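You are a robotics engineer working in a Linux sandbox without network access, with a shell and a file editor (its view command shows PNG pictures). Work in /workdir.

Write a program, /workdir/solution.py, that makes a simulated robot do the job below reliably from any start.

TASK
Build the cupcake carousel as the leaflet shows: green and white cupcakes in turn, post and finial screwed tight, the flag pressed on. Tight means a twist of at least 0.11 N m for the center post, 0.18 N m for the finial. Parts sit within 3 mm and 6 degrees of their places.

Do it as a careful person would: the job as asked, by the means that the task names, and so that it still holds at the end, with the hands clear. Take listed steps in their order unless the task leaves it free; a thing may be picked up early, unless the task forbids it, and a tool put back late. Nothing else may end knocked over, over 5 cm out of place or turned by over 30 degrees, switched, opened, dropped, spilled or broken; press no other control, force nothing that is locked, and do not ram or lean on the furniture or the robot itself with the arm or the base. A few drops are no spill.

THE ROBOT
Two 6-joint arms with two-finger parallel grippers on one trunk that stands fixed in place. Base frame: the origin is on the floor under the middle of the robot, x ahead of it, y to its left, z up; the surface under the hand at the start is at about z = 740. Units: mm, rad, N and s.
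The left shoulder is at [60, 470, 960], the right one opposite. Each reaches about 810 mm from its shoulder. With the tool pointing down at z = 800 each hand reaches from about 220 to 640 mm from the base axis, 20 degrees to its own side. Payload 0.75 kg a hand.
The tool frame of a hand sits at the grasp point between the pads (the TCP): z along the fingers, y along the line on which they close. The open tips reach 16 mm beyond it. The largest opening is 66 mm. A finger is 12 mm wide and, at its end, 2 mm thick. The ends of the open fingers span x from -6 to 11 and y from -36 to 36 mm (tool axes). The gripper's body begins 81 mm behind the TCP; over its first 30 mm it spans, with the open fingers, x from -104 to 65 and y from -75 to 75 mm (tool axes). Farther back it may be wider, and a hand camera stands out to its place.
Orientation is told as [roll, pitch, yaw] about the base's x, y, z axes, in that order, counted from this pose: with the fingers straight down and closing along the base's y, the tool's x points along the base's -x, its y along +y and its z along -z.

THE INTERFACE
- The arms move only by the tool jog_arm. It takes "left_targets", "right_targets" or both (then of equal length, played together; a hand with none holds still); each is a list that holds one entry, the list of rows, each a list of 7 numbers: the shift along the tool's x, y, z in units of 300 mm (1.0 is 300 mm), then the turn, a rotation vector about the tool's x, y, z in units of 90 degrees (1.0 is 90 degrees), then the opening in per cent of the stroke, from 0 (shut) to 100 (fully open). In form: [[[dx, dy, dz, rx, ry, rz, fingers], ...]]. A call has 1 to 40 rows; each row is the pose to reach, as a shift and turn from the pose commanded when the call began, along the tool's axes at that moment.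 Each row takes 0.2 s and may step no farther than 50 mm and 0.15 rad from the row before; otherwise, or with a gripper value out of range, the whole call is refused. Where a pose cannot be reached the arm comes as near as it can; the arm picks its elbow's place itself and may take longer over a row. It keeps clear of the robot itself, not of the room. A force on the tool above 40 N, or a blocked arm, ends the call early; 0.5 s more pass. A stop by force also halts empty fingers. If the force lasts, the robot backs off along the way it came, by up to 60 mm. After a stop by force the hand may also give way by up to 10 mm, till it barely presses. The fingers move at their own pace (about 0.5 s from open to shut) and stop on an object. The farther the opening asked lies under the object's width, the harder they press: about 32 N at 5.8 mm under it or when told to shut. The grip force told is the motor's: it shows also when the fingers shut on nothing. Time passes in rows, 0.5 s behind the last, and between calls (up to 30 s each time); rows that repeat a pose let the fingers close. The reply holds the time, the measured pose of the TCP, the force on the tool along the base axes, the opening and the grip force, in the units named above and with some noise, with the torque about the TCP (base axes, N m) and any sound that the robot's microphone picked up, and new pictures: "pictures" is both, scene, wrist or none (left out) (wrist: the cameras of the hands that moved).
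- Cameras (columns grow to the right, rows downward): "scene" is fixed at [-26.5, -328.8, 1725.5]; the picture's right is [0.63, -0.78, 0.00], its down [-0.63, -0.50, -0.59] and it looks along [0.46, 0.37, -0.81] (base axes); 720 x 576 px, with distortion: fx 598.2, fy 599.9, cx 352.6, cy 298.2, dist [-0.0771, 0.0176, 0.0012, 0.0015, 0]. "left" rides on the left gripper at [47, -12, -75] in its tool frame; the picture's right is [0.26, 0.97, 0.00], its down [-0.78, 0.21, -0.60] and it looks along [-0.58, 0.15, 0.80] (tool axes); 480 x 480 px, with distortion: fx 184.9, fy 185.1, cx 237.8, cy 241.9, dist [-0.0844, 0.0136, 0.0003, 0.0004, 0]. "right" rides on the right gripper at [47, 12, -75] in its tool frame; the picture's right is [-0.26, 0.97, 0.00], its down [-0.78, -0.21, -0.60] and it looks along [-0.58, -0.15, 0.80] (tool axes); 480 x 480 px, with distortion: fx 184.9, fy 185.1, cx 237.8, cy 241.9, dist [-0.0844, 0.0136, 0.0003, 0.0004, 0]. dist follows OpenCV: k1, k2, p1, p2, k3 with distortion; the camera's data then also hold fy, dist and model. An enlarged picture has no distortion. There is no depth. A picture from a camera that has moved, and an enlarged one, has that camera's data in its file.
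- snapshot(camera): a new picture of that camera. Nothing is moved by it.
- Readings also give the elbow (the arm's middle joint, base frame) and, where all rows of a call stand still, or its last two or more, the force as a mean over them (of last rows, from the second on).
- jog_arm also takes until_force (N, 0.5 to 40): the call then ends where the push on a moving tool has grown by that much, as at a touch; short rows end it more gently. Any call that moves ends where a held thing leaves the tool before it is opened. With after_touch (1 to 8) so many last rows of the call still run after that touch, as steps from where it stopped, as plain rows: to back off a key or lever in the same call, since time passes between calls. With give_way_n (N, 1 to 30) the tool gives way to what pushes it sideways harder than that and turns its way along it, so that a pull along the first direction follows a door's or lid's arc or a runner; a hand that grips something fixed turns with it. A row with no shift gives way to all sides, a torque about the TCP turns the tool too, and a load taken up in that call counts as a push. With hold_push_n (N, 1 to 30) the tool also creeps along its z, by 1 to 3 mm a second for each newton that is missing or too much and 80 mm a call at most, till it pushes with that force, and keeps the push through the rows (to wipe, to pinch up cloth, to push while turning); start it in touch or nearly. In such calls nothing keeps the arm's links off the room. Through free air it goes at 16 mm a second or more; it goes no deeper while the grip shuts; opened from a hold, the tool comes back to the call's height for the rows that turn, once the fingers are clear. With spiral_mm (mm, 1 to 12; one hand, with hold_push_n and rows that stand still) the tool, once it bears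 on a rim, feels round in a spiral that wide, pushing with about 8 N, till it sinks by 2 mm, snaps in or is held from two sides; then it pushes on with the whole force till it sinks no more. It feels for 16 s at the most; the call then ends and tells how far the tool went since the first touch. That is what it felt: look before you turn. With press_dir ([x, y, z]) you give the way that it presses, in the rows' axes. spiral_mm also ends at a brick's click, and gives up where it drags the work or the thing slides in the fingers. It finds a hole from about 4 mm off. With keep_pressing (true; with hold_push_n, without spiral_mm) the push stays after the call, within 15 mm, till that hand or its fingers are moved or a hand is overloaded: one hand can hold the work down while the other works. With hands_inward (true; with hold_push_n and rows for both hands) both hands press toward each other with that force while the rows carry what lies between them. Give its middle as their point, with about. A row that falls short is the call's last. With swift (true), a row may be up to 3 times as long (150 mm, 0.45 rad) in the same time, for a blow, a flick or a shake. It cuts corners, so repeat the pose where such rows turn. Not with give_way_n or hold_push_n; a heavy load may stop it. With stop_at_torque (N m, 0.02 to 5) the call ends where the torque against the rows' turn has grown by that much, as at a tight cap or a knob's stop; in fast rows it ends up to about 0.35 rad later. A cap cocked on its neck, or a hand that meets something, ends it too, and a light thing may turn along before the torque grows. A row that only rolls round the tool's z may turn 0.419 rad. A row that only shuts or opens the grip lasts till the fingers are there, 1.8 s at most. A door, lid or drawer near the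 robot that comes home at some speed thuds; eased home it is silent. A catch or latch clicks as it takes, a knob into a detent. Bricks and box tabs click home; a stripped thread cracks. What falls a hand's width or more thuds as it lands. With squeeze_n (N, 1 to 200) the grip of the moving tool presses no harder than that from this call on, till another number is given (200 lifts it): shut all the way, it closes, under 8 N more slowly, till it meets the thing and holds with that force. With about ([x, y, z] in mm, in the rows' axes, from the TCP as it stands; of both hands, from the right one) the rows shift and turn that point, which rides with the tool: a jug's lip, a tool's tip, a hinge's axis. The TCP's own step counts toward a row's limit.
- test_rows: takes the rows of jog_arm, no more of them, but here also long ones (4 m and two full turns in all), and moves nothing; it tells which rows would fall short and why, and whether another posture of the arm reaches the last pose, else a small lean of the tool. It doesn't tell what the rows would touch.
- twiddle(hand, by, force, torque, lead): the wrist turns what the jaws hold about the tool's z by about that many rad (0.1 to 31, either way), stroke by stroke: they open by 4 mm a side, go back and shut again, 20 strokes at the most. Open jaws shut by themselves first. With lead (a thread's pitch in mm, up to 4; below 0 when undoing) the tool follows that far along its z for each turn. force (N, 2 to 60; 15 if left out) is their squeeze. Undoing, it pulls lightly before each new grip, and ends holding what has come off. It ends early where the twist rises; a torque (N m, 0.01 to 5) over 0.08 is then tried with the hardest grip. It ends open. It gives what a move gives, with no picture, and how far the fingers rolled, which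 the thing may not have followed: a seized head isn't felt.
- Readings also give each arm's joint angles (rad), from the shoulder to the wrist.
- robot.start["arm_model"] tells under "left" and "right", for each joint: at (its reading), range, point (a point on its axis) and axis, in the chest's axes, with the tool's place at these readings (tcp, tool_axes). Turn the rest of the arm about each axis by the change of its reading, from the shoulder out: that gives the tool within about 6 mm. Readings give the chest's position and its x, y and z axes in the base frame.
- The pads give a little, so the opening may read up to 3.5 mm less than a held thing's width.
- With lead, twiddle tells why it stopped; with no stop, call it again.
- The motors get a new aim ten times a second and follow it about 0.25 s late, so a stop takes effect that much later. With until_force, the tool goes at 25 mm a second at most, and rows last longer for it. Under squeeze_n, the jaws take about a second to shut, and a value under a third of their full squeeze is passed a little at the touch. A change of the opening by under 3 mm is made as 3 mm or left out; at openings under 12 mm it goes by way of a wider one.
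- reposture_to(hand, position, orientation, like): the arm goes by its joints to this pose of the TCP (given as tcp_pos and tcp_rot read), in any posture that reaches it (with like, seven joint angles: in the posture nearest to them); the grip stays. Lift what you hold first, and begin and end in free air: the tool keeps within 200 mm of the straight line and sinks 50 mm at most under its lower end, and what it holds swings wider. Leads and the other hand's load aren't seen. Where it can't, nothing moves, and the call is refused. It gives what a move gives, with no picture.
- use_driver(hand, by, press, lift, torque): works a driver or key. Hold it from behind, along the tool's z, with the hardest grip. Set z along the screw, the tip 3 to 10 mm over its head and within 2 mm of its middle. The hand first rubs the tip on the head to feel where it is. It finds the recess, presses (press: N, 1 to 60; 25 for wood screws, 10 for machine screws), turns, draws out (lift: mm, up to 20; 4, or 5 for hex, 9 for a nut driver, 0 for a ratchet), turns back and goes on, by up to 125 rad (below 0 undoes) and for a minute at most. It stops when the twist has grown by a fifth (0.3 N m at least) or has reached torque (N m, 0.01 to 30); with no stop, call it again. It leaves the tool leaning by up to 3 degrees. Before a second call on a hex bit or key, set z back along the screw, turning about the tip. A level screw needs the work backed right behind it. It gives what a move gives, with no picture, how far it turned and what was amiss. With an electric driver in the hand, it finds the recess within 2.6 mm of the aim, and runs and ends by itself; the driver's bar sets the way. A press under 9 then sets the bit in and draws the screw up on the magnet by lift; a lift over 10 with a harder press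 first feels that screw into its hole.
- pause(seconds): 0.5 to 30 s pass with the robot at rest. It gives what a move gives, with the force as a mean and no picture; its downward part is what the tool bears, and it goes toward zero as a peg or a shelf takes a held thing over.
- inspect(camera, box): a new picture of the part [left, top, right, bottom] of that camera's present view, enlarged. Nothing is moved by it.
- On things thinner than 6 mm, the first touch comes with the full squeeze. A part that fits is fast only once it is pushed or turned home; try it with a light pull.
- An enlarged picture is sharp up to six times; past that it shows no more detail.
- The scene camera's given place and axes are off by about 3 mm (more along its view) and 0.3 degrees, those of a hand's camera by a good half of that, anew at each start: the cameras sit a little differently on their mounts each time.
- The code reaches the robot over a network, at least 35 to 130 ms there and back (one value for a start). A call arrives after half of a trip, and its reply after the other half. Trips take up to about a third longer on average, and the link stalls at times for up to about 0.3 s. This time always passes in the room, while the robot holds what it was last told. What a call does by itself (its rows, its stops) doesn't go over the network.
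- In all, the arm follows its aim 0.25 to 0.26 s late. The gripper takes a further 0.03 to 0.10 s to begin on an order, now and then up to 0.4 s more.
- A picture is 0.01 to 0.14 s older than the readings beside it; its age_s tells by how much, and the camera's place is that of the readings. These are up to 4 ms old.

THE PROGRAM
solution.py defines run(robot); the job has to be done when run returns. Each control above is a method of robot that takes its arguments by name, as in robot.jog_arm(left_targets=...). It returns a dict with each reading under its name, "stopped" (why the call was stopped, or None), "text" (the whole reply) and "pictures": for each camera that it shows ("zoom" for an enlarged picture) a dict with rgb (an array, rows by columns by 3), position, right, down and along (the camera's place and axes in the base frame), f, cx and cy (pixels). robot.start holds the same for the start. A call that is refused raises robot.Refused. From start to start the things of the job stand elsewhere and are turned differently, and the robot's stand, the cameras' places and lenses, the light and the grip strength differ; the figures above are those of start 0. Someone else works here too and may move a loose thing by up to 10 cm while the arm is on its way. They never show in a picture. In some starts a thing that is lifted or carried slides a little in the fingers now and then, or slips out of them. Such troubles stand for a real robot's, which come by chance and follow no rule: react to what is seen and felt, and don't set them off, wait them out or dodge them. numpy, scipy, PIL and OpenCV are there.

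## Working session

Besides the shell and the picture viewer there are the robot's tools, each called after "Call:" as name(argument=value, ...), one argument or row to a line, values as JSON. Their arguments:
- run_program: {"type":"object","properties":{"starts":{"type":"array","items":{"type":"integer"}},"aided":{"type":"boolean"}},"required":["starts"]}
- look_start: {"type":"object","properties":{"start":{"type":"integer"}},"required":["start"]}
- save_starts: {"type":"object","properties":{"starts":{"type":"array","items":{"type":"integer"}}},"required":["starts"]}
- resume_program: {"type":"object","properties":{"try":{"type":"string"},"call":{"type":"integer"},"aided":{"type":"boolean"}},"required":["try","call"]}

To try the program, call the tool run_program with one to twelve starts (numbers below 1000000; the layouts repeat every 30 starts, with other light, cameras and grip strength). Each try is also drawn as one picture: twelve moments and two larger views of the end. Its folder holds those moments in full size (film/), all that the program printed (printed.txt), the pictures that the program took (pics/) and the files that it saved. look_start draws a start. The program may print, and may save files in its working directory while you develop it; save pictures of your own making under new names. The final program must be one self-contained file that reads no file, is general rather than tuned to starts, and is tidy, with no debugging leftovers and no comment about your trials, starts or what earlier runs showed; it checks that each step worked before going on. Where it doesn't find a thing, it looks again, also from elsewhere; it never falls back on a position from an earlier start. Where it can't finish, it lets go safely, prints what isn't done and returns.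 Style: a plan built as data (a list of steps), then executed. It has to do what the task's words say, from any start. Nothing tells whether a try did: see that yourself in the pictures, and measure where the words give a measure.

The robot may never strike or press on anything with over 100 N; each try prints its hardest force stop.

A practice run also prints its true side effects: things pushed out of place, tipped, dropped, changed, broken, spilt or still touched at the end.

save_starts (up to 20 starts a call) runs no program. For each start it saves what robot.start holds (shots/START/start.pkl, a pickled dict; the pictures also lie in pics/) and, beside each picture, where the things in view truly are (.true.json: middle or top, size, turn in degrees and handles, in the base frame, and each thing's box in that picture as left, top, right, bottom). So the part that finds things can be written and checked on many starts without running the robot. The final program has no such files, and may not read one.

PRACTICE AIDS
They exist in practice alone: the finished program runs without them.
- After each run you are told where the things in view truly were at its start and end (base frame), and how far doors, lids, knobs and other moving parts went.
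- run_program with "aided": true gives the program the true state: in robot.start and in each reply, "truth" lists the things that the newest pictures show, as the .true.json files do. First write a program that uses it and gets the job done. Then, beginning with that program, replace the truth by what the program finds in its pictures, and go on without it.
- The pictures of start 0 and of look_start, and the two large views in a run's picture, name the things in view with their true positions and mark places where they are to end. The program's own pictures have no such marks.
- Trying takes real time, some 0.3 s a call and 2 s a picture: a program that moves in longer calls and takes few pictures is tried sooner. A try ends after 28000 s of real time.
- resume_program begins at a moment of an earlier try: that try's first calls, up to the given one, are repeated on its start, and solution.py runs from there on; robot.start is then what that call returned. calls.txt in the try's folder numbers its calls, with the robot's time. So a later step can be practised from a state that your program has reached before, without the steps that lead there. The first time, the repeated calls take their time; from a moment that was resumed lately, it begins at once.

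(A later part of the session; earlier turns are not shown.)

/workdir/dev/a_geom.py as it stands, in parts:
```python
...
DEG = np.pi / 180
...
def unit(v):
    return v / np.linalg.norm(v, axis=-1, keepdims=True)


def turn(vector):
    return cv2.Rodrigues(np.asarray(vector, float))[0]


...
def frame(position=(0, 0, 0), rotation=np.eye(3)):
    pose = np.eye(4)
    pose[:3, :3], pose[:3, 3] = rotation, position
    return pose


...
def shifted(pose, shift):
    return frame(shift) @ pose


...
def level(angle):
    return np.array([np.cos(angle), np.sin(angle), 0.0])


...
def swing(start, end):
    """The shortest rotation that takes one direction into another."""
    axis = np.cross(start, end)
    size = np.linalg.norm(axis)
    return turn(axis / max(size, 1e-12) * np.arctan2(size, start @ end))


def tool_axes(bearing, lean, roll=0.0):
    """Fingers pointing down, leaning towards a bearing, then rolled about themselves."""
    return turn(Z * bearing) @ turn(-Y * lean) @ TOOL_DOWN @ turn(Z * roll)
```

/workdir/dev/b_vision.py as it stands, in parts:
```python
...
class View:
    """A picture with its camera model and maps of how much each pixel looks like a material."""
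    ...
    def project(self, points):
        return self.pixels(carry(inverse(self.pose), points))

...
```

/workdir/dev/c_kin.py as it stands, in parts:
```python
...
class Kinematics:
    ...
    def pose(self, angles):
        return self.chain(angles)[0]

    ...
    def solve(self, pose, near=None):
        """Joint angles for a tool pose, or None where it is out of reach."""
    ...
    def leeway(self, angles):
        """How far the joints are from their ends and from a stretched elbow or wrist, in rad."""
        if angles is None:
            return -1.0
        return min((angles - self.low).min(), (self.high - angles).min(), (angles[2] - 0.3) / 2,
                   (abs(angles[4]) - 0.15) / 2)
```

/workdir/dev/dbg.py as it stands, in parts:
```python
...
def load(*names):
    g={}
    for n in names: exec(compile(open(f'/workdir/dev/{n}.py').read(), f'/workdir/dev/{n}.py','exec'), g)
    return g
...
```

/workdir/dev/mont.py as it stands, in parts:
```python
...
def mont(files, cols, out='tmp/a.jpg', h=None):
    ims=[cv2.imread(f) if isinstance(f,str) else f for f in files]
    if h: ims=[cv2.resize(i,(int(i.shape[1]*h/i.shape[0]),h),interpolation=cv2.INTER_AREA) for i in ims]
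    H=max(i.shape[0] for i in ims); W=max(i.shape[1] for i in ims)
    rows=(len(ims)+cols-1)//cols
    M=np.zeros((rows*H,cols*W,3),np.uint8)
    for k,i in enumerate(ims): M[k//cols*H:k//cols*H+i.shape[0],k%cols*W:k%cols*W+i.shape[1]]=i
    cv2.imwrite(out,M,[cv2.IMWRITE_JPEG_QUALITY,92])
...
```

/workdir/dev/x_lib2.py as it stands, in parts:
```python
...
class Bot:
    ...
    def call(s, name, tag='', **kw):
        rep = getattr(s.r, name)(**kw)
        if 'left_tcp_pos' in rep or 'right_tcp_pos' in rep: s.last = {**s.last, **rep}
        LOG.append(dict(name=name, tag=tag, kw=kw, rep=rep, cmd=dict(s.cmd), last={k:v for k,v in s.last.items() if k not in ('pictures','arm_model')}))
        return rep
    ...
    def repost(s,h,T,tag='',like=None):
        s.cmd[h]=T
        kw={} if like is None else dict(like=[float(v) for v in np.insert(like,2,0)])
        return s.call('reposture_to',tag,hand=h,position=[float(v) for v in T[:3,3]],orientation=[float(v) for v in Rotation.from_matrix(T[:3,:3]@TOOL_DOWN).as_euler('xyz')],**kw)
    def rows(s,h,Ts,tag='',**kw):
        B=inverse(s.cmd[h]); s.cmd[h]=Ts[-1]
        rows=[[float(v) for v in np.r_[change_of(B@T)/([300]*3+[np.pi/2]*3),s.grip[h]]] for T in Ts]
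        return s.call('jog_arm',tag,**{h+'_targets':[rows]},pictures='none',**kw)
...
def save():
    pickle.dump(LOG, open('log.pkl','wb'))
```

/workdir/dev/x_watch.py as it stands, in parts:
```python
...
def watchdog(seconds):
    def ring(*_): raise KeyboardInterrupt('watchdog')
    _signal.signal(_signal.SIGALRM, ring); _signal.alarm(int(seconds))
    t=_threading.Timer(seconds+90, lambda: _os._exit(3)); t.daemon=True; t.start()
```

```bash
cd /workdir && cat dev/c_kin.py dev/d_parts.py dev/x_watch.py dev/x_lib2.py dev/dbg.py dev/mont.py; cat solution.py | tail -80
```

```text
# ---------------------------------------------------------------- arm kinematics

UPPER_ARM, FOREARM, HAND_LENGTH = np.array([59.55, 0, 300.0]), 300.0, 199.75
FLANGE_TO_TOOL = np.array([[0, 0, 1.0], [0, 1, 0], [-1, 0, 0]])
JOINTS = [0, 1, 3, 4, 5, 6]


class Kinematics:
    """One arm's chain. Angles are waist, shoulder, elbow, forearm roll, wrist and hand roll."""

    def __init__(self, start, side):
        model = start["arm_model"][side]
        self.shoulder = np.array(model["point"][1]) + np.round(start["chest position"])
        self.mirror = np.sign(model["axis"][0][2])
        self.low, self.high = np.array(model["range"])[JOINTS].T

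    def chain(self, angles):
        """The tool's pose, with a point on each joint's axis and that axis."""
        axes = [Z * self.mirror, Y, Y, X * self.mirror, Y, X * self.mirror]
        links = [0 * X, UPPER_ARM, 0 * X, FOREARM * X, 0 * X, HAND_LENGTH * X]
        position, rotation, points, directions = self.shoulder, np.eye(3), [], []
        for axis, link, angle in zip(axes, links, angles - np.array([0, 0, np.pi / 2, 0, 0, 0])):
            points.append(position)
            directions.append(rotation @ axis)
            rotation = rotation @ turn(axis * angle)
            position = position + rotation @ link
        return frame(position, rotation @ FLANGE_TO_TOOL), np.array(points), np.array(directions)

    def pose(self, angles):
        return self.chain(angles)[0]

    def jacobian(self, angles):
        pose, points, axes = self.chain(angles)
        return np.c_[np.cross(axes, pose[:3, 3] - points), axes].T

    def solve(self, pose, near=None):
        """Joint angles for a tool pose, or None where it is out of reach."""
        wrist = pose[:3, 3] - HAND_LENGTH * pose[:3, 2] - self.shoulder
        upper, span = np.linalg.norm(UPPER_ARM), np.linalg.norm(wrist)
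        if not 120 < span < upper + FOREARM - 0.5:
            return None
        kink = np.arctan2(UPPER_ARM[0], UPPER_ARM[2])
        rise = np.arcsin(wrist[2] / span) + np.arccos((upper ** 2 + span ** 2 - FOREARM ** 2) / (2 * upper * span))
        bend = np.arccos((span ** 2 - upper ** 2 - FOREARM ** 2) / (2 * upper * FOREARM))
        waist, shoulder, elbow = heading(wrist), np.pi / 2 - rise - kink, bend + kink
        rest = (turn(Z * waist) @ turn(Y * (shoulder + elbow - np.pi / 2))).T @ pose[:3, :3] @ FLANGE_TO_TOOL.T
        options = []
        for flip in (1, -1):
            roll = np.arctan2(flip * rest[1, 0], -flip * rest[2, 0])
            spin = np.arctan2(flip * rest[0, 1], flip * rest[0, 2])
            pitch = flip * np.arccos(np.clip(rest[0, 0], -1, 1))
            options.append(np.array([waist * self.mirror, shoulder, elbow, roll * self.mirror, pitch,
                                     spin * self.mirror]))
        if near is None:
            return options[0]
        return min(options, key=lambda angles: np.abs(angles - near).sum())

    def leeway(self, angles):
        """How far the joints are from their ends and from a stretched elbow or wrist, in rad."""
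        if angles is None:
            return -1.0
        return min((angles - self.low).min(), (self.high - angles).min(), (angles[2] - 0.3) / 2,
                   (abs(angles[4]) - 0.15) / 2)


# ---------------------------------------------------------------- the parts

TABLE, DECK = 740.0, 756.0
SOCKETS = [100.0 * level(k * 60 * DEG) for k in range(6)]
RINGS = [67.0 * level((k + 0.5) * 60 * DEG) for k in range(6)]

BASE = Shape(
    [(0, 0, WHITE, [(0, -15), (114.6, -15), (114.6, -1.5), (113.1, 0), (0, 0)])]
    + [(x, y, BRASS, [(17, 0), (19.1, 0), (22.85, 8.1), (20.45, 8.1), (17, 0), (19.1, 0)]) for x, y, _ in RINGS]
    + [(x, y, BRASS, [(0, 0), (7.65, 0), (7.65, 17.6), (6.95, 18.3), (0, 18.3)]) for x, y, _ in SOCKETS])
import os as _os, signal as _signal, threading as _threading
def watchdog(seconds):
    def ring(*_): raise KeyboardInterrupt('watchdog')
    _signal.signal(_signal.SIGALRM, ring); _signal.alarm(int(seconds))
    t=_threading.Timer(seconds+90, lambda: _os._exit(3)); t.daemon=True; t.start()
import pickle, time
np.set_printoptions(precision=2, suppress=True, linewidth=200)
LOG=[]
class Bot:
    def __init__(s, robot):
        s.r = robot; s.last = robot.start; s.grip={'left':100,'right':100}; s.cmd={}
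        s.kin={h:Kinematics(robot.start,h) for h in s.grip}
        LOG.append(dict(name='start',tag='',kw={},rep=robot.start,last={k:v for k,v in s.last.items() if k not in ('pictures','arm_model')},cmd={}))
    def call(s, name, tag='', **kw):
        rep = getattr(s.r, name)(**kw)
        if 'left_tcp_pos' in rep or 'right_tcp_pos' in rep: s.last = {**s.last, **rep}
        LOG.append(dict(name=name, tag=tag, kw=kw, rep=rep, cmd=dict(s.cmd), last={k:v for k,v in s.last.items() if k not in ('pictures','arm_model')}))
        return rep
    def q(s,h): return np.array(s.last[h+'_joint angles'])[JOINTS]
    def pose(s, h):
        return frame(s.last[h+'_tcp_pos'], Rotation.from_euler('xyz', s.last[h+'_tcp_rot']).as_matrix() @ TOOL_DOWN)
    def repost(s,h,T,tag='',like=None):
        s.cmd[h]=T
        kw={} if like is None else dict(like=[float(v) for v in np.insert(like,2,0)])
        return s.call('reposture_to',tag,hand=h,position=[float(v) for v in T[:3,3]],orientation=[float(v) for v in Rotation.from_matrix(T[:3,:3]@TOOL_DOWN).as_euler('xyz')],**kw)
    def rows(s,h,Ts,tag='',**kw):
        B=inverse(s.cmd[h]); s.cmd[h]=Ts[-1]
        rows=[[float(v) for v in np.r_[change_of(B@T)/([300]*3+[np.pi/2]*3),s.grip[h]]] for T in Ts]
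        return s.call('jog_arm',tag,**{h+'_targets':[rows]},pictures='none',**kw)
    def joints(s,h,q,tag='',hold=0):
        k=s.kin[h]; q0=k.solve(s.cmd[h],s.q(h))
        for n in range(1,200):
            Ts=[k.pose(q0+(q-q0)*i/n) for i in range(n+1)]
            ch=np.array([change_of(inverse(a)@b) for a,b in zip(Ts,Ts[1:])])
            if np.linalg.norm(ch[:,:3],axis=1).max()<35 and np.linalg.norm(ch[:,3:],axis=1).max()<.13: break
        Ts=Ts[1:]+[Ts[-1]]*hold
        while Ts: r=s.rows(h,Ts[:40],tag); Ts=Ts[40:]
        return r
def save():
    pickle.dump(LOG, open('log.pkl','wb'))
import sys, pickle, glob, json, time
import numpy as np, cv2
np.set_printoptions(precision=2, suppress=True, linewidth=200)
sys.path.insert(0,'/workdir/dev')
from mont import mont
def load(*names):
    g={}
    for n in names: exec(compile(open(f'/workdir/dev/{n}.py').read(), f'/workdir/dev/{n}.py','exec'), g)
    return g
def draw(outlines, scale=1):
    v=outlines[0].view
    im=np.clip(v.rgb[...,::-1]*1.2,0,255).astype(np.uint8).copy()
    if scale!=1: im=cv2.resize(im,None,fx=scale,fy=scale,interpolation=cv2.INTER_CUBIC)
    for o in outlines:
        for p,f,w in zip(o.pixels,o.found,o.weight):
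            q=((p+.5)*scale-.5); cv2.circle(im,tuple(int(x) for x in q*16),12,(255,0,0) if w>0.3 else (0,0,255),-1,cv2.LINE_AA,4)
            if w>0.3 and np.linalg.norm(p-f)>1.2:
                q=((f+.5)*scale-.5); cv2.circle(im,tuple(int(x) for x in q*16),10,(0,255,255),-1,cv2.LINE_AA,4)
    return im
def shapefit(g, make, p0, views, poses, free_pose, iters=(10,6,4,3,3,3), sig=None, others=None, verbose=True):
    """joint fit of shape parameters and poses (object in camera) by re-generating outlines"""
    p=np.array(p0,float); poses=[P.copy() for P in poses]
    sig=np.ones(len(p))*3 if sig is None else np.array(sig,float)
    from scipy.spatial import cKDTree
    for reach in iters:
        sh=make(p); n=len(p); m=len(views)
        H=np.zeros((n+6*m,n+6*m)); b=np.zeros(n+6*m); outs=[]
        H[:n,:n]+=np.diag(1/sig**2); b[:n]+=(p-p0)/sig**2
        shs=[make(p+0.02*e) for e in np.eye(n)]
        for k,(v,P) in enumerate(zip(views,poses)):
            o=g['Outline'](v,sh,P,others[k] if others else (),spacing=4); o.search(reach); outs.append(o)
            r=o.misses(P); J=np.zeros((len(r),n+6*m))
            eye=g['inverse'](P)[:3,3]
            for i in range(n):
                q=shs[i].outline(eye,4/v.focal[0])[:,:3]
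                d,j=cKDTree(q).query(o.points)
                J[:,i]=np.where(d<0.2,((v.pixels(g['carry'](P,q[j]))-o.pixels)*o.normals).sum(1)/0.02,0)
            for i in range(6):
                e=np.zeros(6); e[i]=1e-4
                J[:,n+6*k+i]=(o.misses(P@g['nudge'](e))-r)/1e-4
            w=o.weight/(1+(r/max(reach/2,1))**2)**2
            H+=(J.T*w)@J; b+=(J.T*w)@r
            s=slice(n+6*k,n+6*k+6); H[s,s]+=np.diag(1/np.square(free_pose))
        d=-np.linalg.solve(H,b); p+=d[:n]
        poses=[P@g['nudge'](d[n+6*k:n+6*k+6]) for k,P in enumerate(poses)]
        if verbose: print(reach,p,[ '%.2f'%np.median(np.abs(o.misses(P))[o.weight>.3]) for o,P in zip(outs,poses)])
    return p,poses,outs
import sys, cv2, numpy as np
def mont(files, cols, out='tmp/a.jpg', h=None):
    ims=[cv2.imread(f) if isinstance(f,str) else f for f in files]
    if h: ims=[cv2.resize(i,(int(i.shape[1]*h/i.shape[0]),h),interpolation=cv2.INTER_AREA) for i in ims]
    H=max(i.shape[0] for i in ims); W=max(i.shape[1] for i in ims)
    rows=(len(ims)+cols-1)//cols
    M=np.zeros((rows*H,cols*W,3),np.uint8)
    for k,i in enumerate(ims): M[k//cols*H:k//cols*H+i.shape[0],k%cols*W:k%cols*W+i.shape[1]]=i
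    cv2.imwrite(out,M,[cv2.IMWRITE_JPEG_QUALITY,92])
if __name__=='__main__':
    mont(sys.argv[3:], int(sys.argv[1]), h=int(sys.argv[2]) or None)
    _signal.signal(_signal.SIGALRM, ring); _signal.alarm(int(seconds))
    t=_threading.Timer(seconds+90, lambda: _os._exit(3)); t.daemon=True; t.start()
import pickle, time
np.set_printoptions(precision=2, suppress=True, linewidth=200)
LOG=[]
class Bot:
    def __init__(s, robot):
        s.r = robot; s.last = robot.start; s.grip={'left':100,'right':100}; s.cmd={}
        s.kin={h:Kinematics(robot.start,h) for h in s.grip}
        LOG.append(dict(name='start',tag='',kw={},rep=robot.start,last={k:v for k,v in s.last.items() if k not in ('pictures','arm_model')},cmd={}))
    def call(s, name, tag='', **kw):
        rep = getattr(s.r, name)(**kw)
        if 'left_tcp_pos' in rep or 'right_tcp_pos' in rep: s.last = {**s.last, **rep}
        LOG.append(dict(name=name, tag=tag, kw=kw, rep=rep, cmd=dict(s.cmd), last={k:v for k,v in s.last.items() if k not in ('pictures','arm_model')}))
        return rep
    def q(s,h): return np.array(s.last[h+'_joint angles'])[JOINTS]
    def pose(s, h):
        return frame(s.last[h+'_tcp_pos'], Rotation.from_euler('xyz', s.last[h+'_tcp_rot']).as_matrix() @ TOOL_DOWN)
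    def repost(s,h,T,tag='',like=None):
        s.cmd[h]=T
        kw={} if like is None else dict(like=[float(v) for v in np.insert(like,2,0)])
        return s.call('reposture_to',tag,hand=h,position=[float(v) for v in T[:3,3]],orientation=[float(v) for v in Rotation.from_matrix(T[:3,:3]@TOOL_DOWN).as_euler('xyz')],**kw)
    def rows(s,h,Ts,tag='',**kw):
        B=inverse(s.cmd[h]); s.cmd[h]=Ts[-1]
        rows=[[float(v) for v in np.r_[change_of(B@T)/([300]*3+[np.pi/2]*3),s.grip[h]]] for T in Ts]
        return s.call('jog_arm',tag,**{h+'_targets':[rows]},pictures='none',**kw)
    def joints(s,h,q,tag='',hold=0):
        k=s.kin[h]; q0=k.solve(s.cmd[h],s.q(h))
        for n in range(1,200):
            Ts=[k.pose(q0+(q-q0)*i/n) for i in range(n+1)]
            ch=np.array([change_of(inverse(a)@b) for a,b in zip(Ts,Ts[1:])])
            if np.linalg.norm(ch[:,:3],axis=1).max()<35 and np.linalg.norm(ch[:,3:],axis=1).max()<.13: break
        Ts=Ts[1:]+[Ts[-1]]*hold
        while Ts: r=s.rows(h,Ts[:40],tag); Ts=Ts[40:]
        return r
def save():
    pickle.dump(LOG, open('log.pkl','wb'))
def run(robot):
    watchdog(330)
    try: run2(robot)
    finally: save()
def run2(robot):
    t0=time.time()
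    b=Bot(robot); rng=np.random.default_rng(int(robot.start['left_tcp_pos'][0]))
    park={'right':frame([200,-700,1050],tool_axes(-0.9,0)),'left':frame([200,700,1050],tool_axes(0.9,0))}
    for h in park: b.repost(h,park[h])
    r=b.call('snapshot','scene',camera='scene'); c=View(r['pictures']['scene']); seen=set()
    for t in r['truth']:
        items=[(t['name'],np.array(t['centre']),max(t['size'])*.62)]
        if t['name']=='center post':
            items+=[('flag',np.array(t['centre'])*[1,1,0]+[0,0,775]+140*level(t['yaw']*DEG),55),('posttop',np.array(t['centre'])+[0,0,70],40)]
        for n,p,w in items:
            if (n,2) in seen: continue
            seen.add((n,2) if (n,1) in seen else (n,1))
            u,v=c.project(p); w=max(c.focal[0]*w/np.linalg.norm(p-c.pose[:3,3]),44)
            if c.inside(np.array([u,v]),5): b.call('inspect',n,camera='scene',box=[int(max(u-w*1.2,0)),int(max(v-w,0)),int(min(u+w*1.2,720)),int(min(v+w,576))])
    print('t',time.time()-t0)
    h='left'; k=b.kin[h]
    q0=k.solve(frame([470,80,1000],tool_axes(-0.8,0.5))); b.joints(h,q0,'base')
    mode=int(robot.start['left_tcp_pos'][0])%3
    sc=np.array([1,1,1,2,2,2])
    for i in range(3): b.call('pause','pause',seconds=.5)
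    if robot.start['left_tcp_pos'][1]<295:
        for d in [0.0015*i for i in list(range(1,21))+list(range(19,-10,-1))]:
            b.joints(h,q0+d*sc,'ramp',hold=4)
    elif robot.start['left_tcp_pos'][1]<320:
        for i in range(14):
            q=q0+rng.normal(size=6)*0.015*sc
            b.joints(h,q,'rand')
            for j in range(3): b.call('pause','pause',seconds=.5)
    else:
        for i in range(10):
            q=q0+rng.normal(size=6)*0.01
            b.rows(h,[k.pose(q+a*np.array([.5,1.2,-.6,1,1,1])*0.02) for a in (1,-.9,.8,-.7,.6,-.5,.4,-.3,.2,-.1,0)],'dither')
            b.call('pause','pause',seconds=1)
        for i in range(12):
            qa=q; q=q+np.array([.02,.035,-.02,.03,.03,.03])*(1 if i<6 else -1)*.5
            b.rows(h,[k.pose(qa+(q-qa)*a) for a in np.linspace(.1,1,10)],'slow')
            b.call('pause','pause',seconds=1)
    print('t',time.time()-t0)
```

```bash
cd /workdir && ls runs/007_start8 runs/007_start8/pics | head -70; python3 - <<'E'
import pickle,sys
sys.path.insert(0,'dev')
from mont import mont
import cv2
for s in (8,12,6):
    L=pickle.load(open(f'runs/007_start{s}/log.pkl','rb'))
    ims=[]
    for e in L:
        if e['name']=='inspect':
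            im=e['rep']['pictures']['zoom']['rgb'][...,::-1].copy()
            cv2.putText(im,e['tag'],(5,25),0,0.9,(0,0,255),2); ims.append(im)
    print(s,[e['tag'] for e in L if e['name']=='inspect'])
    mont(ims,4,f'tmp/z{s}.jpg',h=400)
E
```

```text
runs/007_start8:
calls.txt
film
film.png
log.pkl
pics
printed.txt
solution.py

runs/007_start8/pics:
000_left.json
000_left.png
000_right.json
000_right.png
000_scene.json
000_scene.png
004_scene.json
004_scene.png
005_zoom.json
005_zoom.png
006_zoom.json
006_zoom.png
007_zoom.json
007_zoom.png
008_zoom.json
008_zoom.png
009_zoom.json
009_zoom.png
010_zoom.json
010_zoom.png
011_zoom.json
011_zoom.png
012_zoom.json
012_zoom.png
013_zoom.json
013_zoom.png
014_zoom.json
014_zoom.png
8 ['mirror drum', 'mini cupcake', 'mini cupcake', 'twisted pole', 'twisted pole', 'striped canopy', 'center post', 'flag', 'posttop', 'finial']
12 ['mirror drum', 'mini cupcake', 'mini cupcake', 'twisted pole', 'twisted pole', 'striped canopy', 'center post', 'flag', 'posttop', 'finial']
6 ['mirror drum', 'mini cupcake', 'mini cupcake', 'twisted pole', 'twisted pole', 'striped canopy', 'center post', 'flag', 'posttop', 'finial']
```

View /workdir/tmp/z8.jpg

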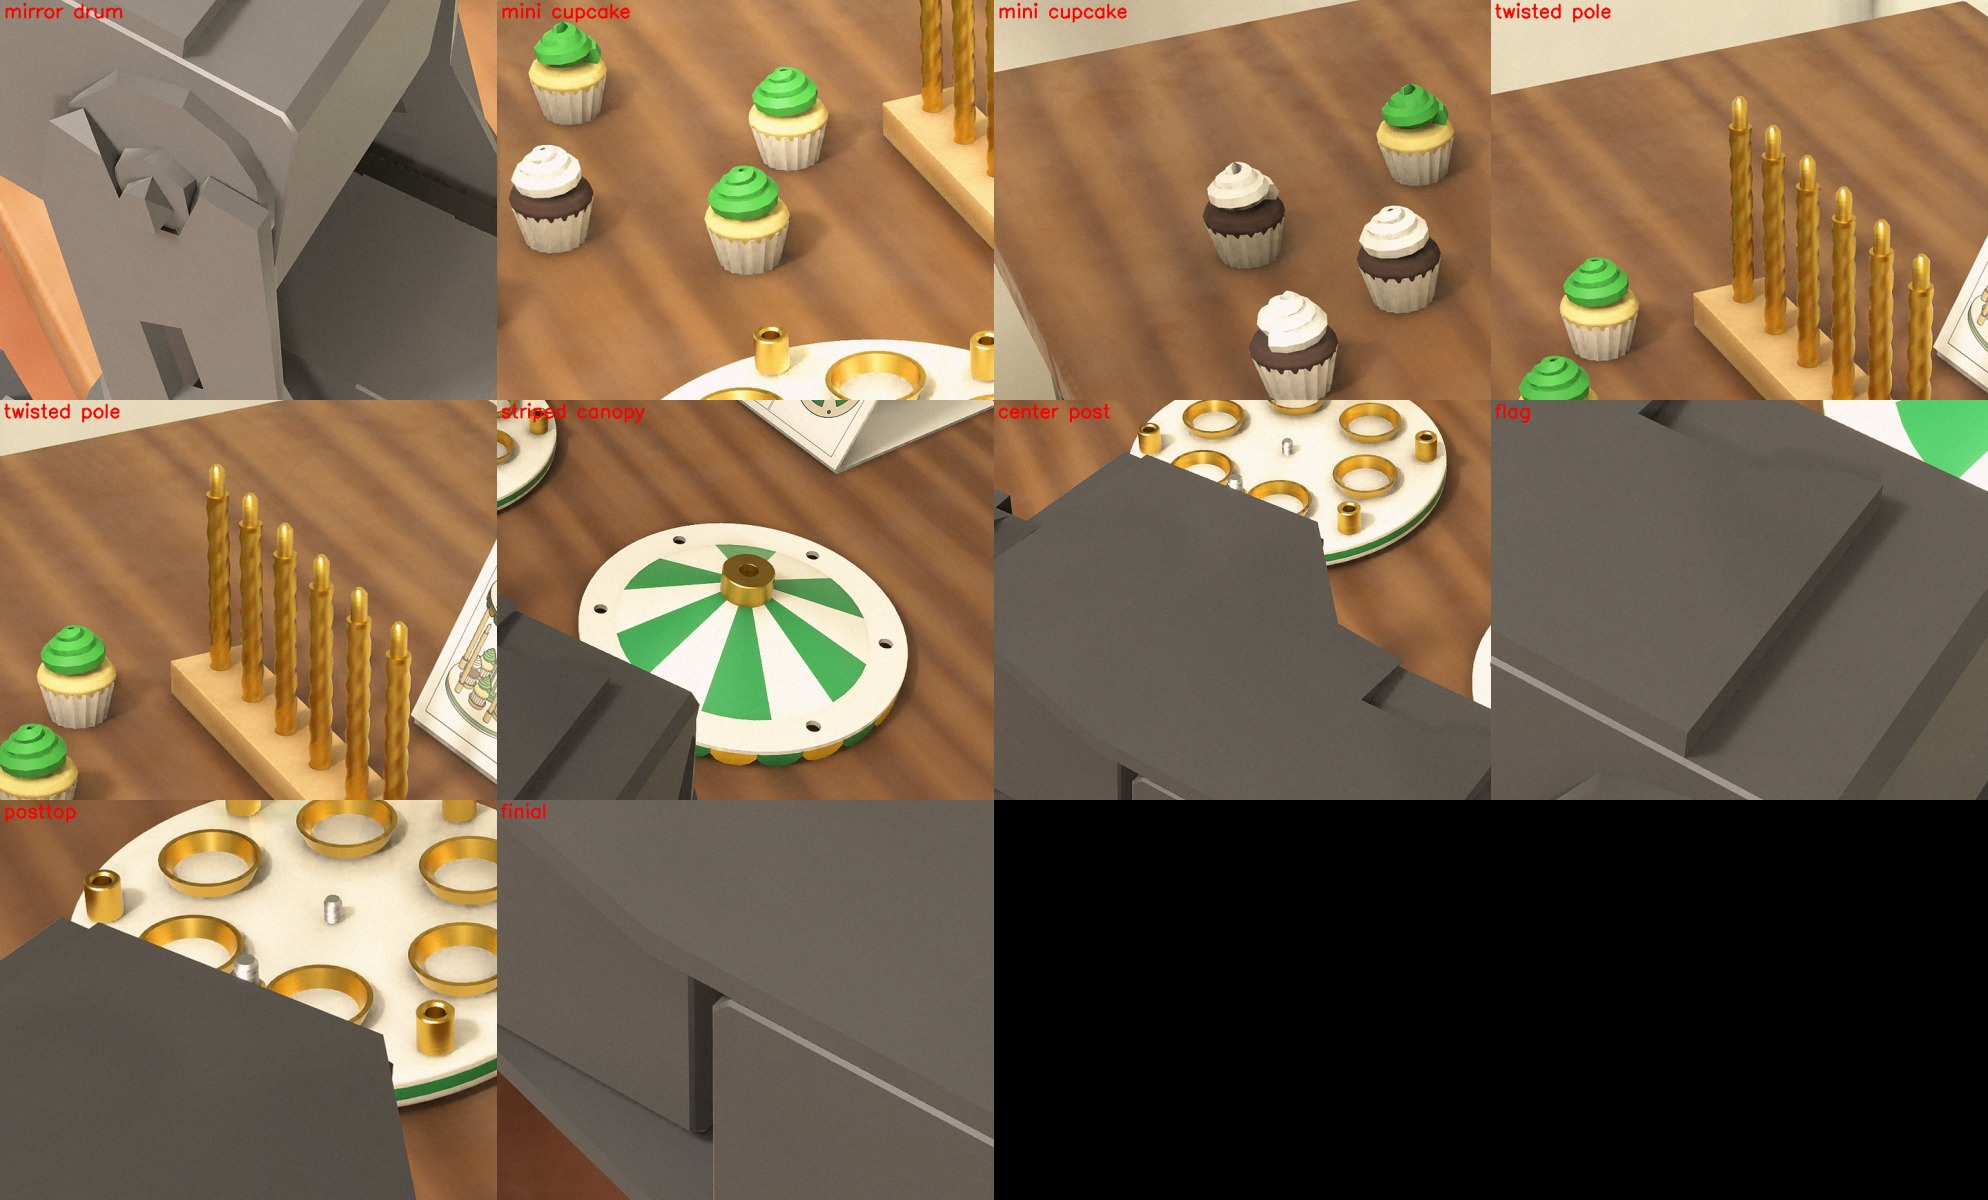

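View /workdir/start0/pics/000_scene.png

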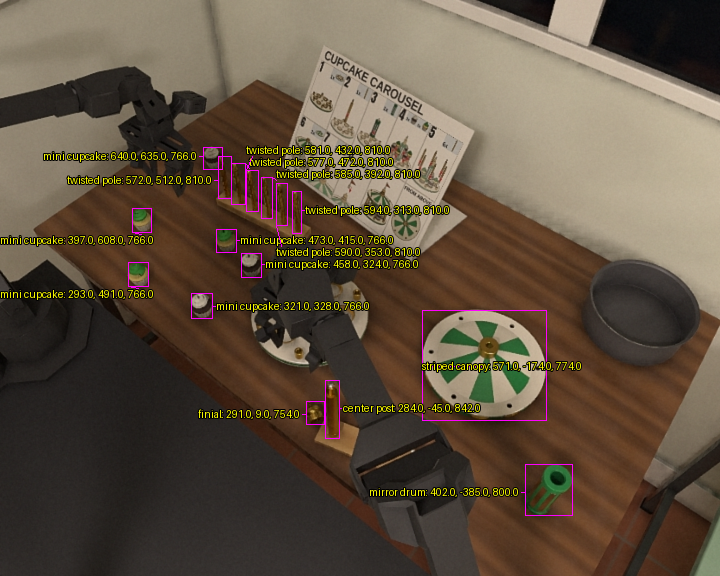

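View /workdir/tmp/z12.jpg

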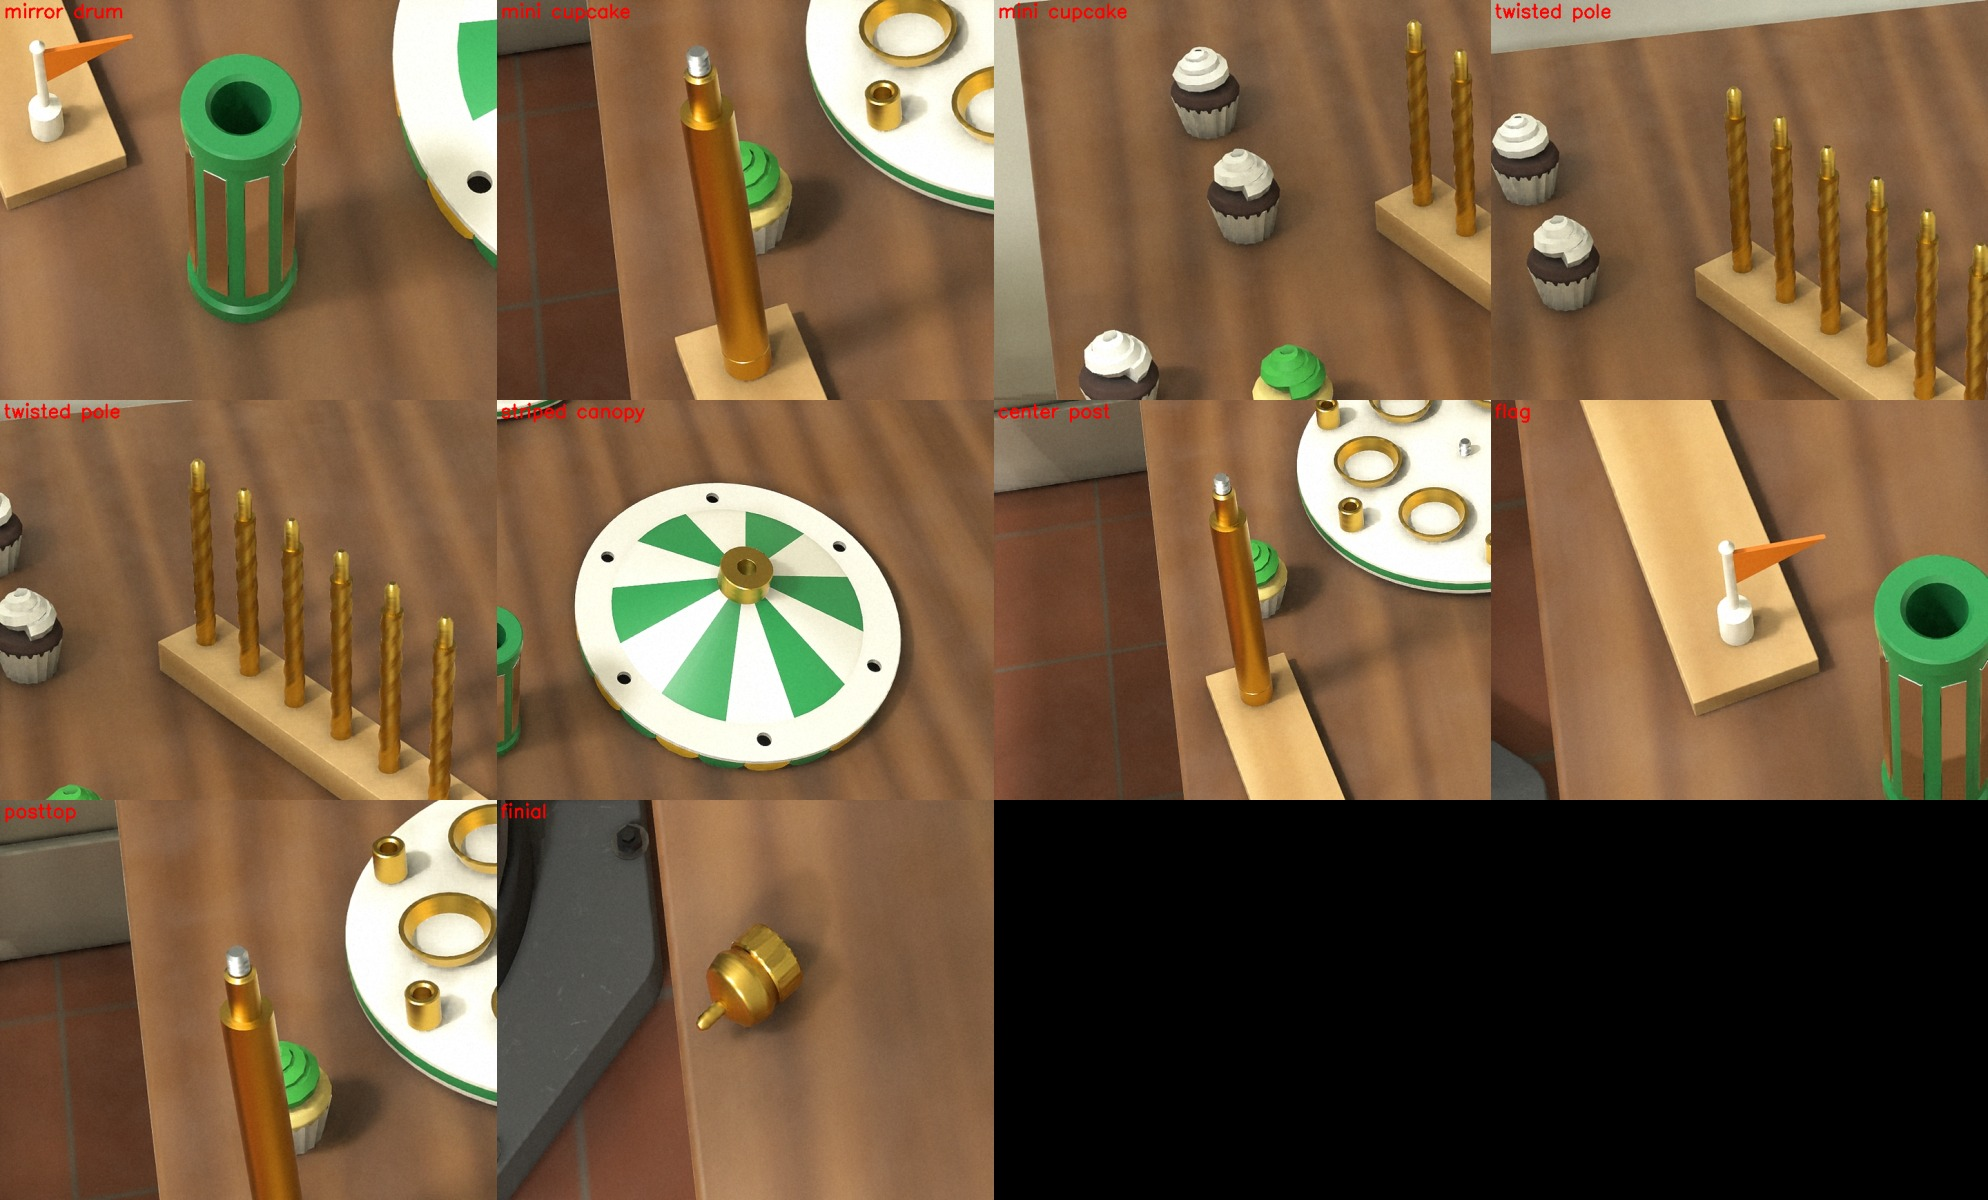

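View /workdir/tmp/z6.jpg

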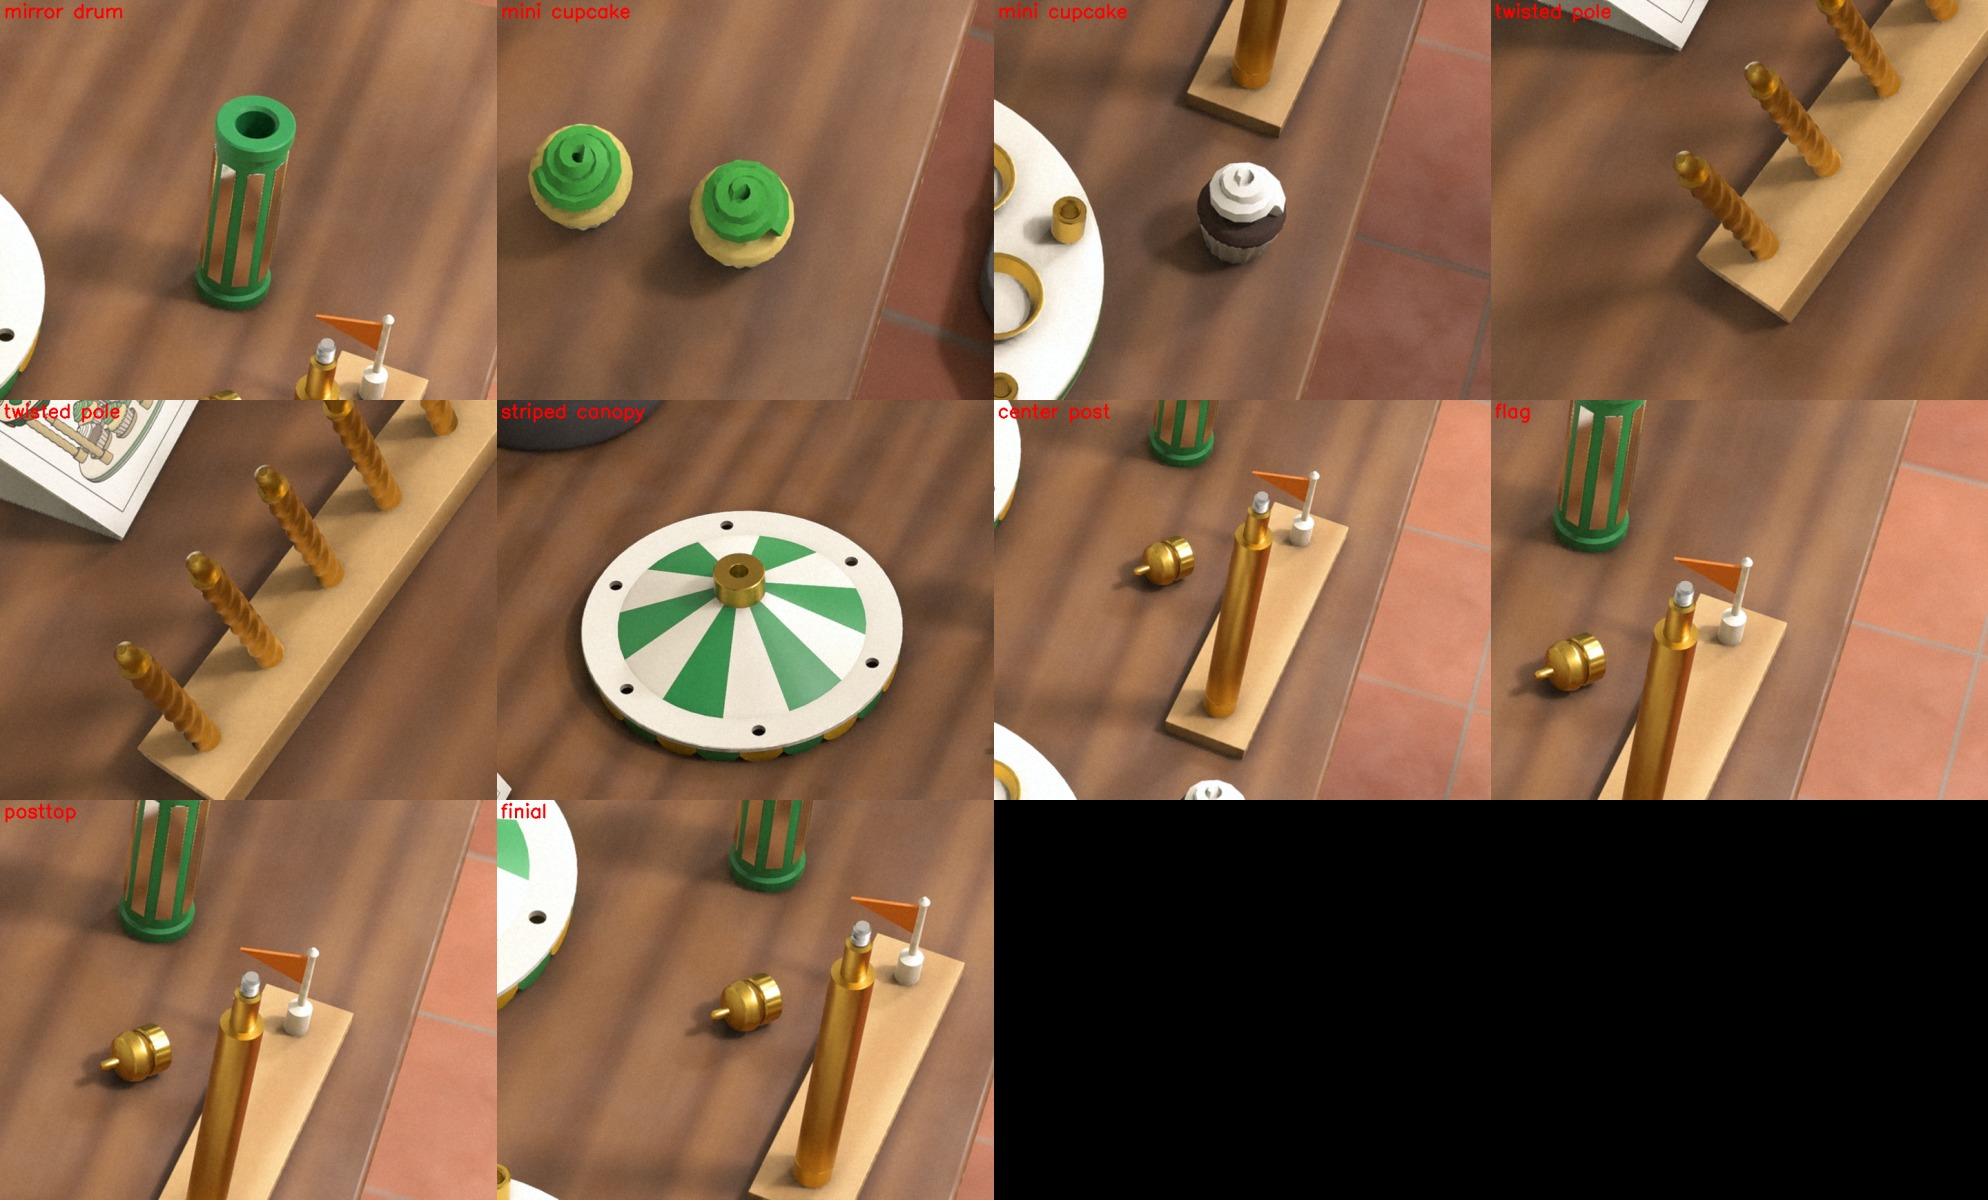

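```bash
cd /workdir && cat > dev/x4.py <<'E'
def run(robot):
    watchdog(400)
    try: run2(robot)
    finally: save()
def zoom(b,c,p,w,tag):
    u,v=c.project(np.array(p,float)); w=max(c.focal[0]*w/np.linalg.norm(p-c.pose[:3,3]),44)
    return b.call('inspect',tag,camera='scene',box=[int(max(u-w*1.2,0)),int(max(v-w,0)),int(min(u+w*1.2,720)),int(min(v+w,576))])
def line(b,h,d,n,tag='',**kw):
    T=b.cmd[h]; return b.rows(h,[shifted(T,np.array(d)*(i+1)/n) for i in range(n)],tag,**kw)
def run2(robot):
    t0=time.time()
    b=Bot(robot); c=View(robot.start['pictures']['scene']); h='left'; k=b.kin[h]
    if c.pose[1,3]<0 and robot.start['left_tcp_pos'][1]>420:
        b.repost('right',frame([100,-850,900],tool_axes(-1.4,0.3)))
        P=np.array([380,250,1020.]); 
        for name,ax in (('x',X),('-x',-X),('y',Y),('-y',-Y)):
            mid=P; d=unit(c.pose[:3,3]-mid); best=None
            for a in np.arange(0,6.28,.1):
                R=turn(d*a)@swing(ax,d); T=frame(mid+R[:,2]*70,R); q=k.solve(T)
                sc=k.leeway(q)-0.002*max(0,1000-T[2,3])
                if best is None or sc>best[0]: best=(sc,T,q)
            try: b.repost(h,best[1],like=best[2])
            except robot.Refused as e: print(name,e); continue
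            for g in ((100,0) if name in('x','-x') else (50,)):
                b.grip[h]=g; b.rows(h,[b.cmd[h]]*2)
                zoom(b,c,mid,135,name)
        b.call('snapshot','scene',camera='scene')
    else:
        b.repost('right',frame([100,-850,900],tool_axes(-1.4,0.3)))
        D=np.array([495,50,756.]); out=level(110*DEG)
        b.repost(h,frame(D+out*150+Z*120,tool_axes(-70*DEG,0.35)))
        r=b.call('snapshot','hand',camera=h); print([(t['name'],t['centre'],t['size']) for t in r['truth'] if t['name'] not in('mini cupcake','twisted pole')])
        zoom(b,c,D,150,'before')
        b.grip[h]=0
        r=line(b,h,-Z*140,14,until_force=8); print(r['text'][:700])
        b.cmd[h]=b.pose(h)
        for i in range(4):
            r=line(b,h,-Z*3,2); r=b.call('pause',seconds=.5); print(r['left_tcp_pos'],r['left_wrist_force'])
        r=line(b,h,Z*24,4); print(r['left_tcp_pos'],r['left_wrist_force'])
        for i in range(10):
            r=line(b,h,-out*6,2); print(r['left_tcp_pos'],r['left_wrist_force'],r['stopped'])
            if np.linalg.norm(r['left_wrist_force'])>25: break
        zoom(b,c,D,150,'pushed')
        line(b,h,out*20+Z*150,8)
        r=b.call('snapshot','hand',camera=h); print([(t['name'],t['centre'],t['yaw']) for t in r['truth'] if t['name'] not in('mini cupcake','twisted pole')])
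        b.repost('right',frame([330,-250,950],tool_axes(0.7,0.2)))
        r=b.call('snapshot','hand',camera='right'); print([t for t in r['truth'] if t['name'] not in('mini cupcake','twisted pole','striped canopy','mirror drum','center post','finial')])
    print('t',time.time()-t0, b.last['time_s'])
E
cat dev/a_geom.py dev/b_vision.py dev/c_kin.py dev/d_parts.py dev/x_watch.py dev/x_lib2.py dev/x4.py > solution.py; python3 -c "
import pickle,json
for s in (0,8):
    d=pickle.load(open(f'shots/{s}/start.pkl','rb')); print(d['left_tcp_pos'],d['pictures']['scene']['position'])
print(d['arm_model']['left']['range'])
print(open('shots/8/pics/000_scene.true.json').read()[:600])
"; python3 tools_show.py 8 2>/dev/null | head -30
```

```text
[388.7, 429.1, 988.0] [ -26.5 -328.8 1725.5]
[353.6, 225.0, 1072.5] [ 111.6 -836.5 1442.7]
[[-3.05433, 3.05433], [-1.81514, 1.22173], [0.0, 0.0], [0.03491, 3.10669], [-3.05433, 3.05433], [-1.8326, 2.19911], [-3.05433, 3.05433]]
{"time_s": 0.0, "things": [{"name": "mirror drum", "centre": [345.0, -446.0, 800.0], "size": [41.0, 39.0, 120.0], "yaw": 106.0, "tilt": 0, "foot_top_z": [740.0, 860.0], "box": [354, 462, 390, 547]}, {"name": "mini cupcake", "centre": [535.0, 276.0, 766.0], "size": [42.0, 40.0, 53.0], "yaw": 123.0, "tilt": 0, "foot_top_z": [740.0, 793.0], "box": [281, 226, 300, 250]}, {"name": "mini cupcake", "centre": [398.0, 422.0, 766.0], "size": [42.0, 40.0, 53.0], "yaw": -18.0, "tilt": 0, "foot_top_z": [740.0, 793.0], "box": [205, 212, 223, 236]}, {"name": "mini cupcake", "centre": [509.0, 468.0, 766.0], "
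start 0 cam [ -26.5 -328.8 1725.5] L [388.7, 429.1, 988.0] R [285.4, 24.0, 951.2] chest [-0.0, 0.2, 960.1]
    center post [284, -45, 842] y-75 t0 [20.0, 20.0, 183.0] [750.0, 933.0]
    finial [291, 9, 754] y171 t83 [28.0, 28.0, 37.0] [734.0, 775.0]
    mini cupcake [293, 491, 766] y-105 t0 [458, 324, 766] y-32 t0 [473, 415, 766] y-27 t0 [321, 328, 766] y-22 t0 [397, 608, 766] y66 t0 [640, 635, 766] y119 t0 [42.0, 40.0, 53.0] [740.0, 793.0]
    mirror drum [402, -385, 800] y-19 t0 [41.0, 39.0, 120.0] [740.0, 860.0]
    striped canopy [571, -174, 774] y178 t0 [230.0, 230.0, 68.0] [740.0, 808.0]
    twisted pole [572, 512, 810] y-84 t0 [577, 472, 810] y-84 t0 [581, 432, 810] y-84 t0 [585, 392, 810] y-84 t0 [590, 353, 810] y-84 t0 [594, 313, 810] y-84 t0 [12.0, 12.0, 132.0] [744.0, 876.0]
start 1 cam [ 109.2 -712.2 1528.1] L [351.1, 227.9, 1038.7] R [277.7, -79.1, 1056.7] chest [0.2, -0.1, 960.1]
    center post [376, -183, 842] y-100 t0 [20.0, 20.0, 183.0] [750.0, 933.0]
    finial [308, -74, 754] y-178 t83 [28.0, 28.0, 37.0] [734.0, 775.0]
    mini cupcake [688, 207, 766] y-174 t0 [476, 348, 766] y-16 t0 [368, 277, 766] y134 t0 [388, 172, 766] y-165 t0 [340, 387, 766] y-75 t0 [482, 229, 766] y-93 t0 [42.0, 40.0, 53.0] [740.0, 793.0]
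    mirror drum [393, -438, 800] y-4 t0 [41.0, 39.0, 120.0] [740.0, 860.0]
    striped canopy [589, -303, 774] y8 t0 [230.0, 230.0, 68.0] [740.0, 808.0]
    twisted pole [590, 370, 810] y-85 t0 [593, 330, 810] y-85 t0 [597, 290, 810] y-85 t0 [600, 250, 810] y-85 t0 [604, 211, 810] y-85 t0 [607, 171, 810] y-85 t0 [12.0, 12.0, 132.0] [744.0, 876.0]
start 2 cam [   21.2 -1175.6  2174.3] L [463.3, 369.2, 1014.4] R [348.7, -42.1, 1007.1] chest [-0.0, 0.0, 960.1]
    center post [330, -188, 842] y-100 t0 [20.0, 20.0, 183.0] [750.0, 933.0]
    finial [272, -13, 754] y165 t83 [28.0, 28.0, 37.0] [734.0, 775.0]
    mini cupcake [468, 551, 766] y-138 t0 [611, 12, 766] y-147 t0 [436, 310, 766] y81 t0 [351, 302, 766] y3 t0 [561, 525, 766] y-32 t0 [646, 270, 766] y70 t0 [42.0, 40.0, 53.0] [740.0, 793.0]
    mirror drum [345, -413, 800] y51 t0 [41.0, 39.0, 120.0] [740.0, 860.0]
    striped canopy [581, -260, 774] y-79 t0 [230.0, 230.0, 68.0] [740.0, 808.0]
    twisted pole [554, 410, 810] y-87 t0 [556, 370, 810] y-87 t0 [558, 330, 810] y-87 t0 [560, 290, 810] y-87 t0 [562, 250, 810] y-87 t0 [564, 210, 810] y-87 t0 [12.0, 12.0, 132.0] [744.0, 876.0]
start 3 cam [ 260.7  687.6 1705.9] L [391.9, 273.1, 982.2] R [347.4, -54.6, 981.8] chest [-0.0, -0.1, 960.0]
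    center post [333, -90, 842] y-93 t0 [20.0, 20.0, 183.0] [750.0, 933.0]
    finial [277, -250, 753] y178 t121 [28.0, 28.0, 37.0] [731.0, 774.0]
    mini cupcake [275, 152, 766] y105 t0 [426, 456, 766] y-60 t0 [636, 263, 766] y-44 t0 [316, 342, 766] y-92 t0 [632, 374, 766] y-161 t0 [291, 418, 766] y-137 t0 [42.0, 40.0, 53.0] [740.0, 793.0]
    mirror drum [304, -380, 800] y41 t0 [41.0, 39.0, 120.0] [740.0, 860.0]
    striped canopy [551, -207, 774] y128 t0 [230.0, 230.0, 68.0] [740.0, 808.0]
    twisted pole [543, 512, 810] y-100 t0 [536, 473, 810] y-100 t0 [529, 433, 810] y-100 t0 [523, 394, 810] y-100 t0 [516, 354, 810] y-100 t0 [509, 315, 810] y-100 t0 [12.0, 12.0, 132.0] [744.0, 876.0]
start 4 cam [ 378.2 -839.9 1535.7] L [361.0, 298.8, 1016.7] R [348.8, -33.4, 951.7] chest [0.2, 0.0, 960.1]
    center post [329, -178, 842] y-86 t0 [20.0, 20.0, 183.0] [750.0, 933.0]
```

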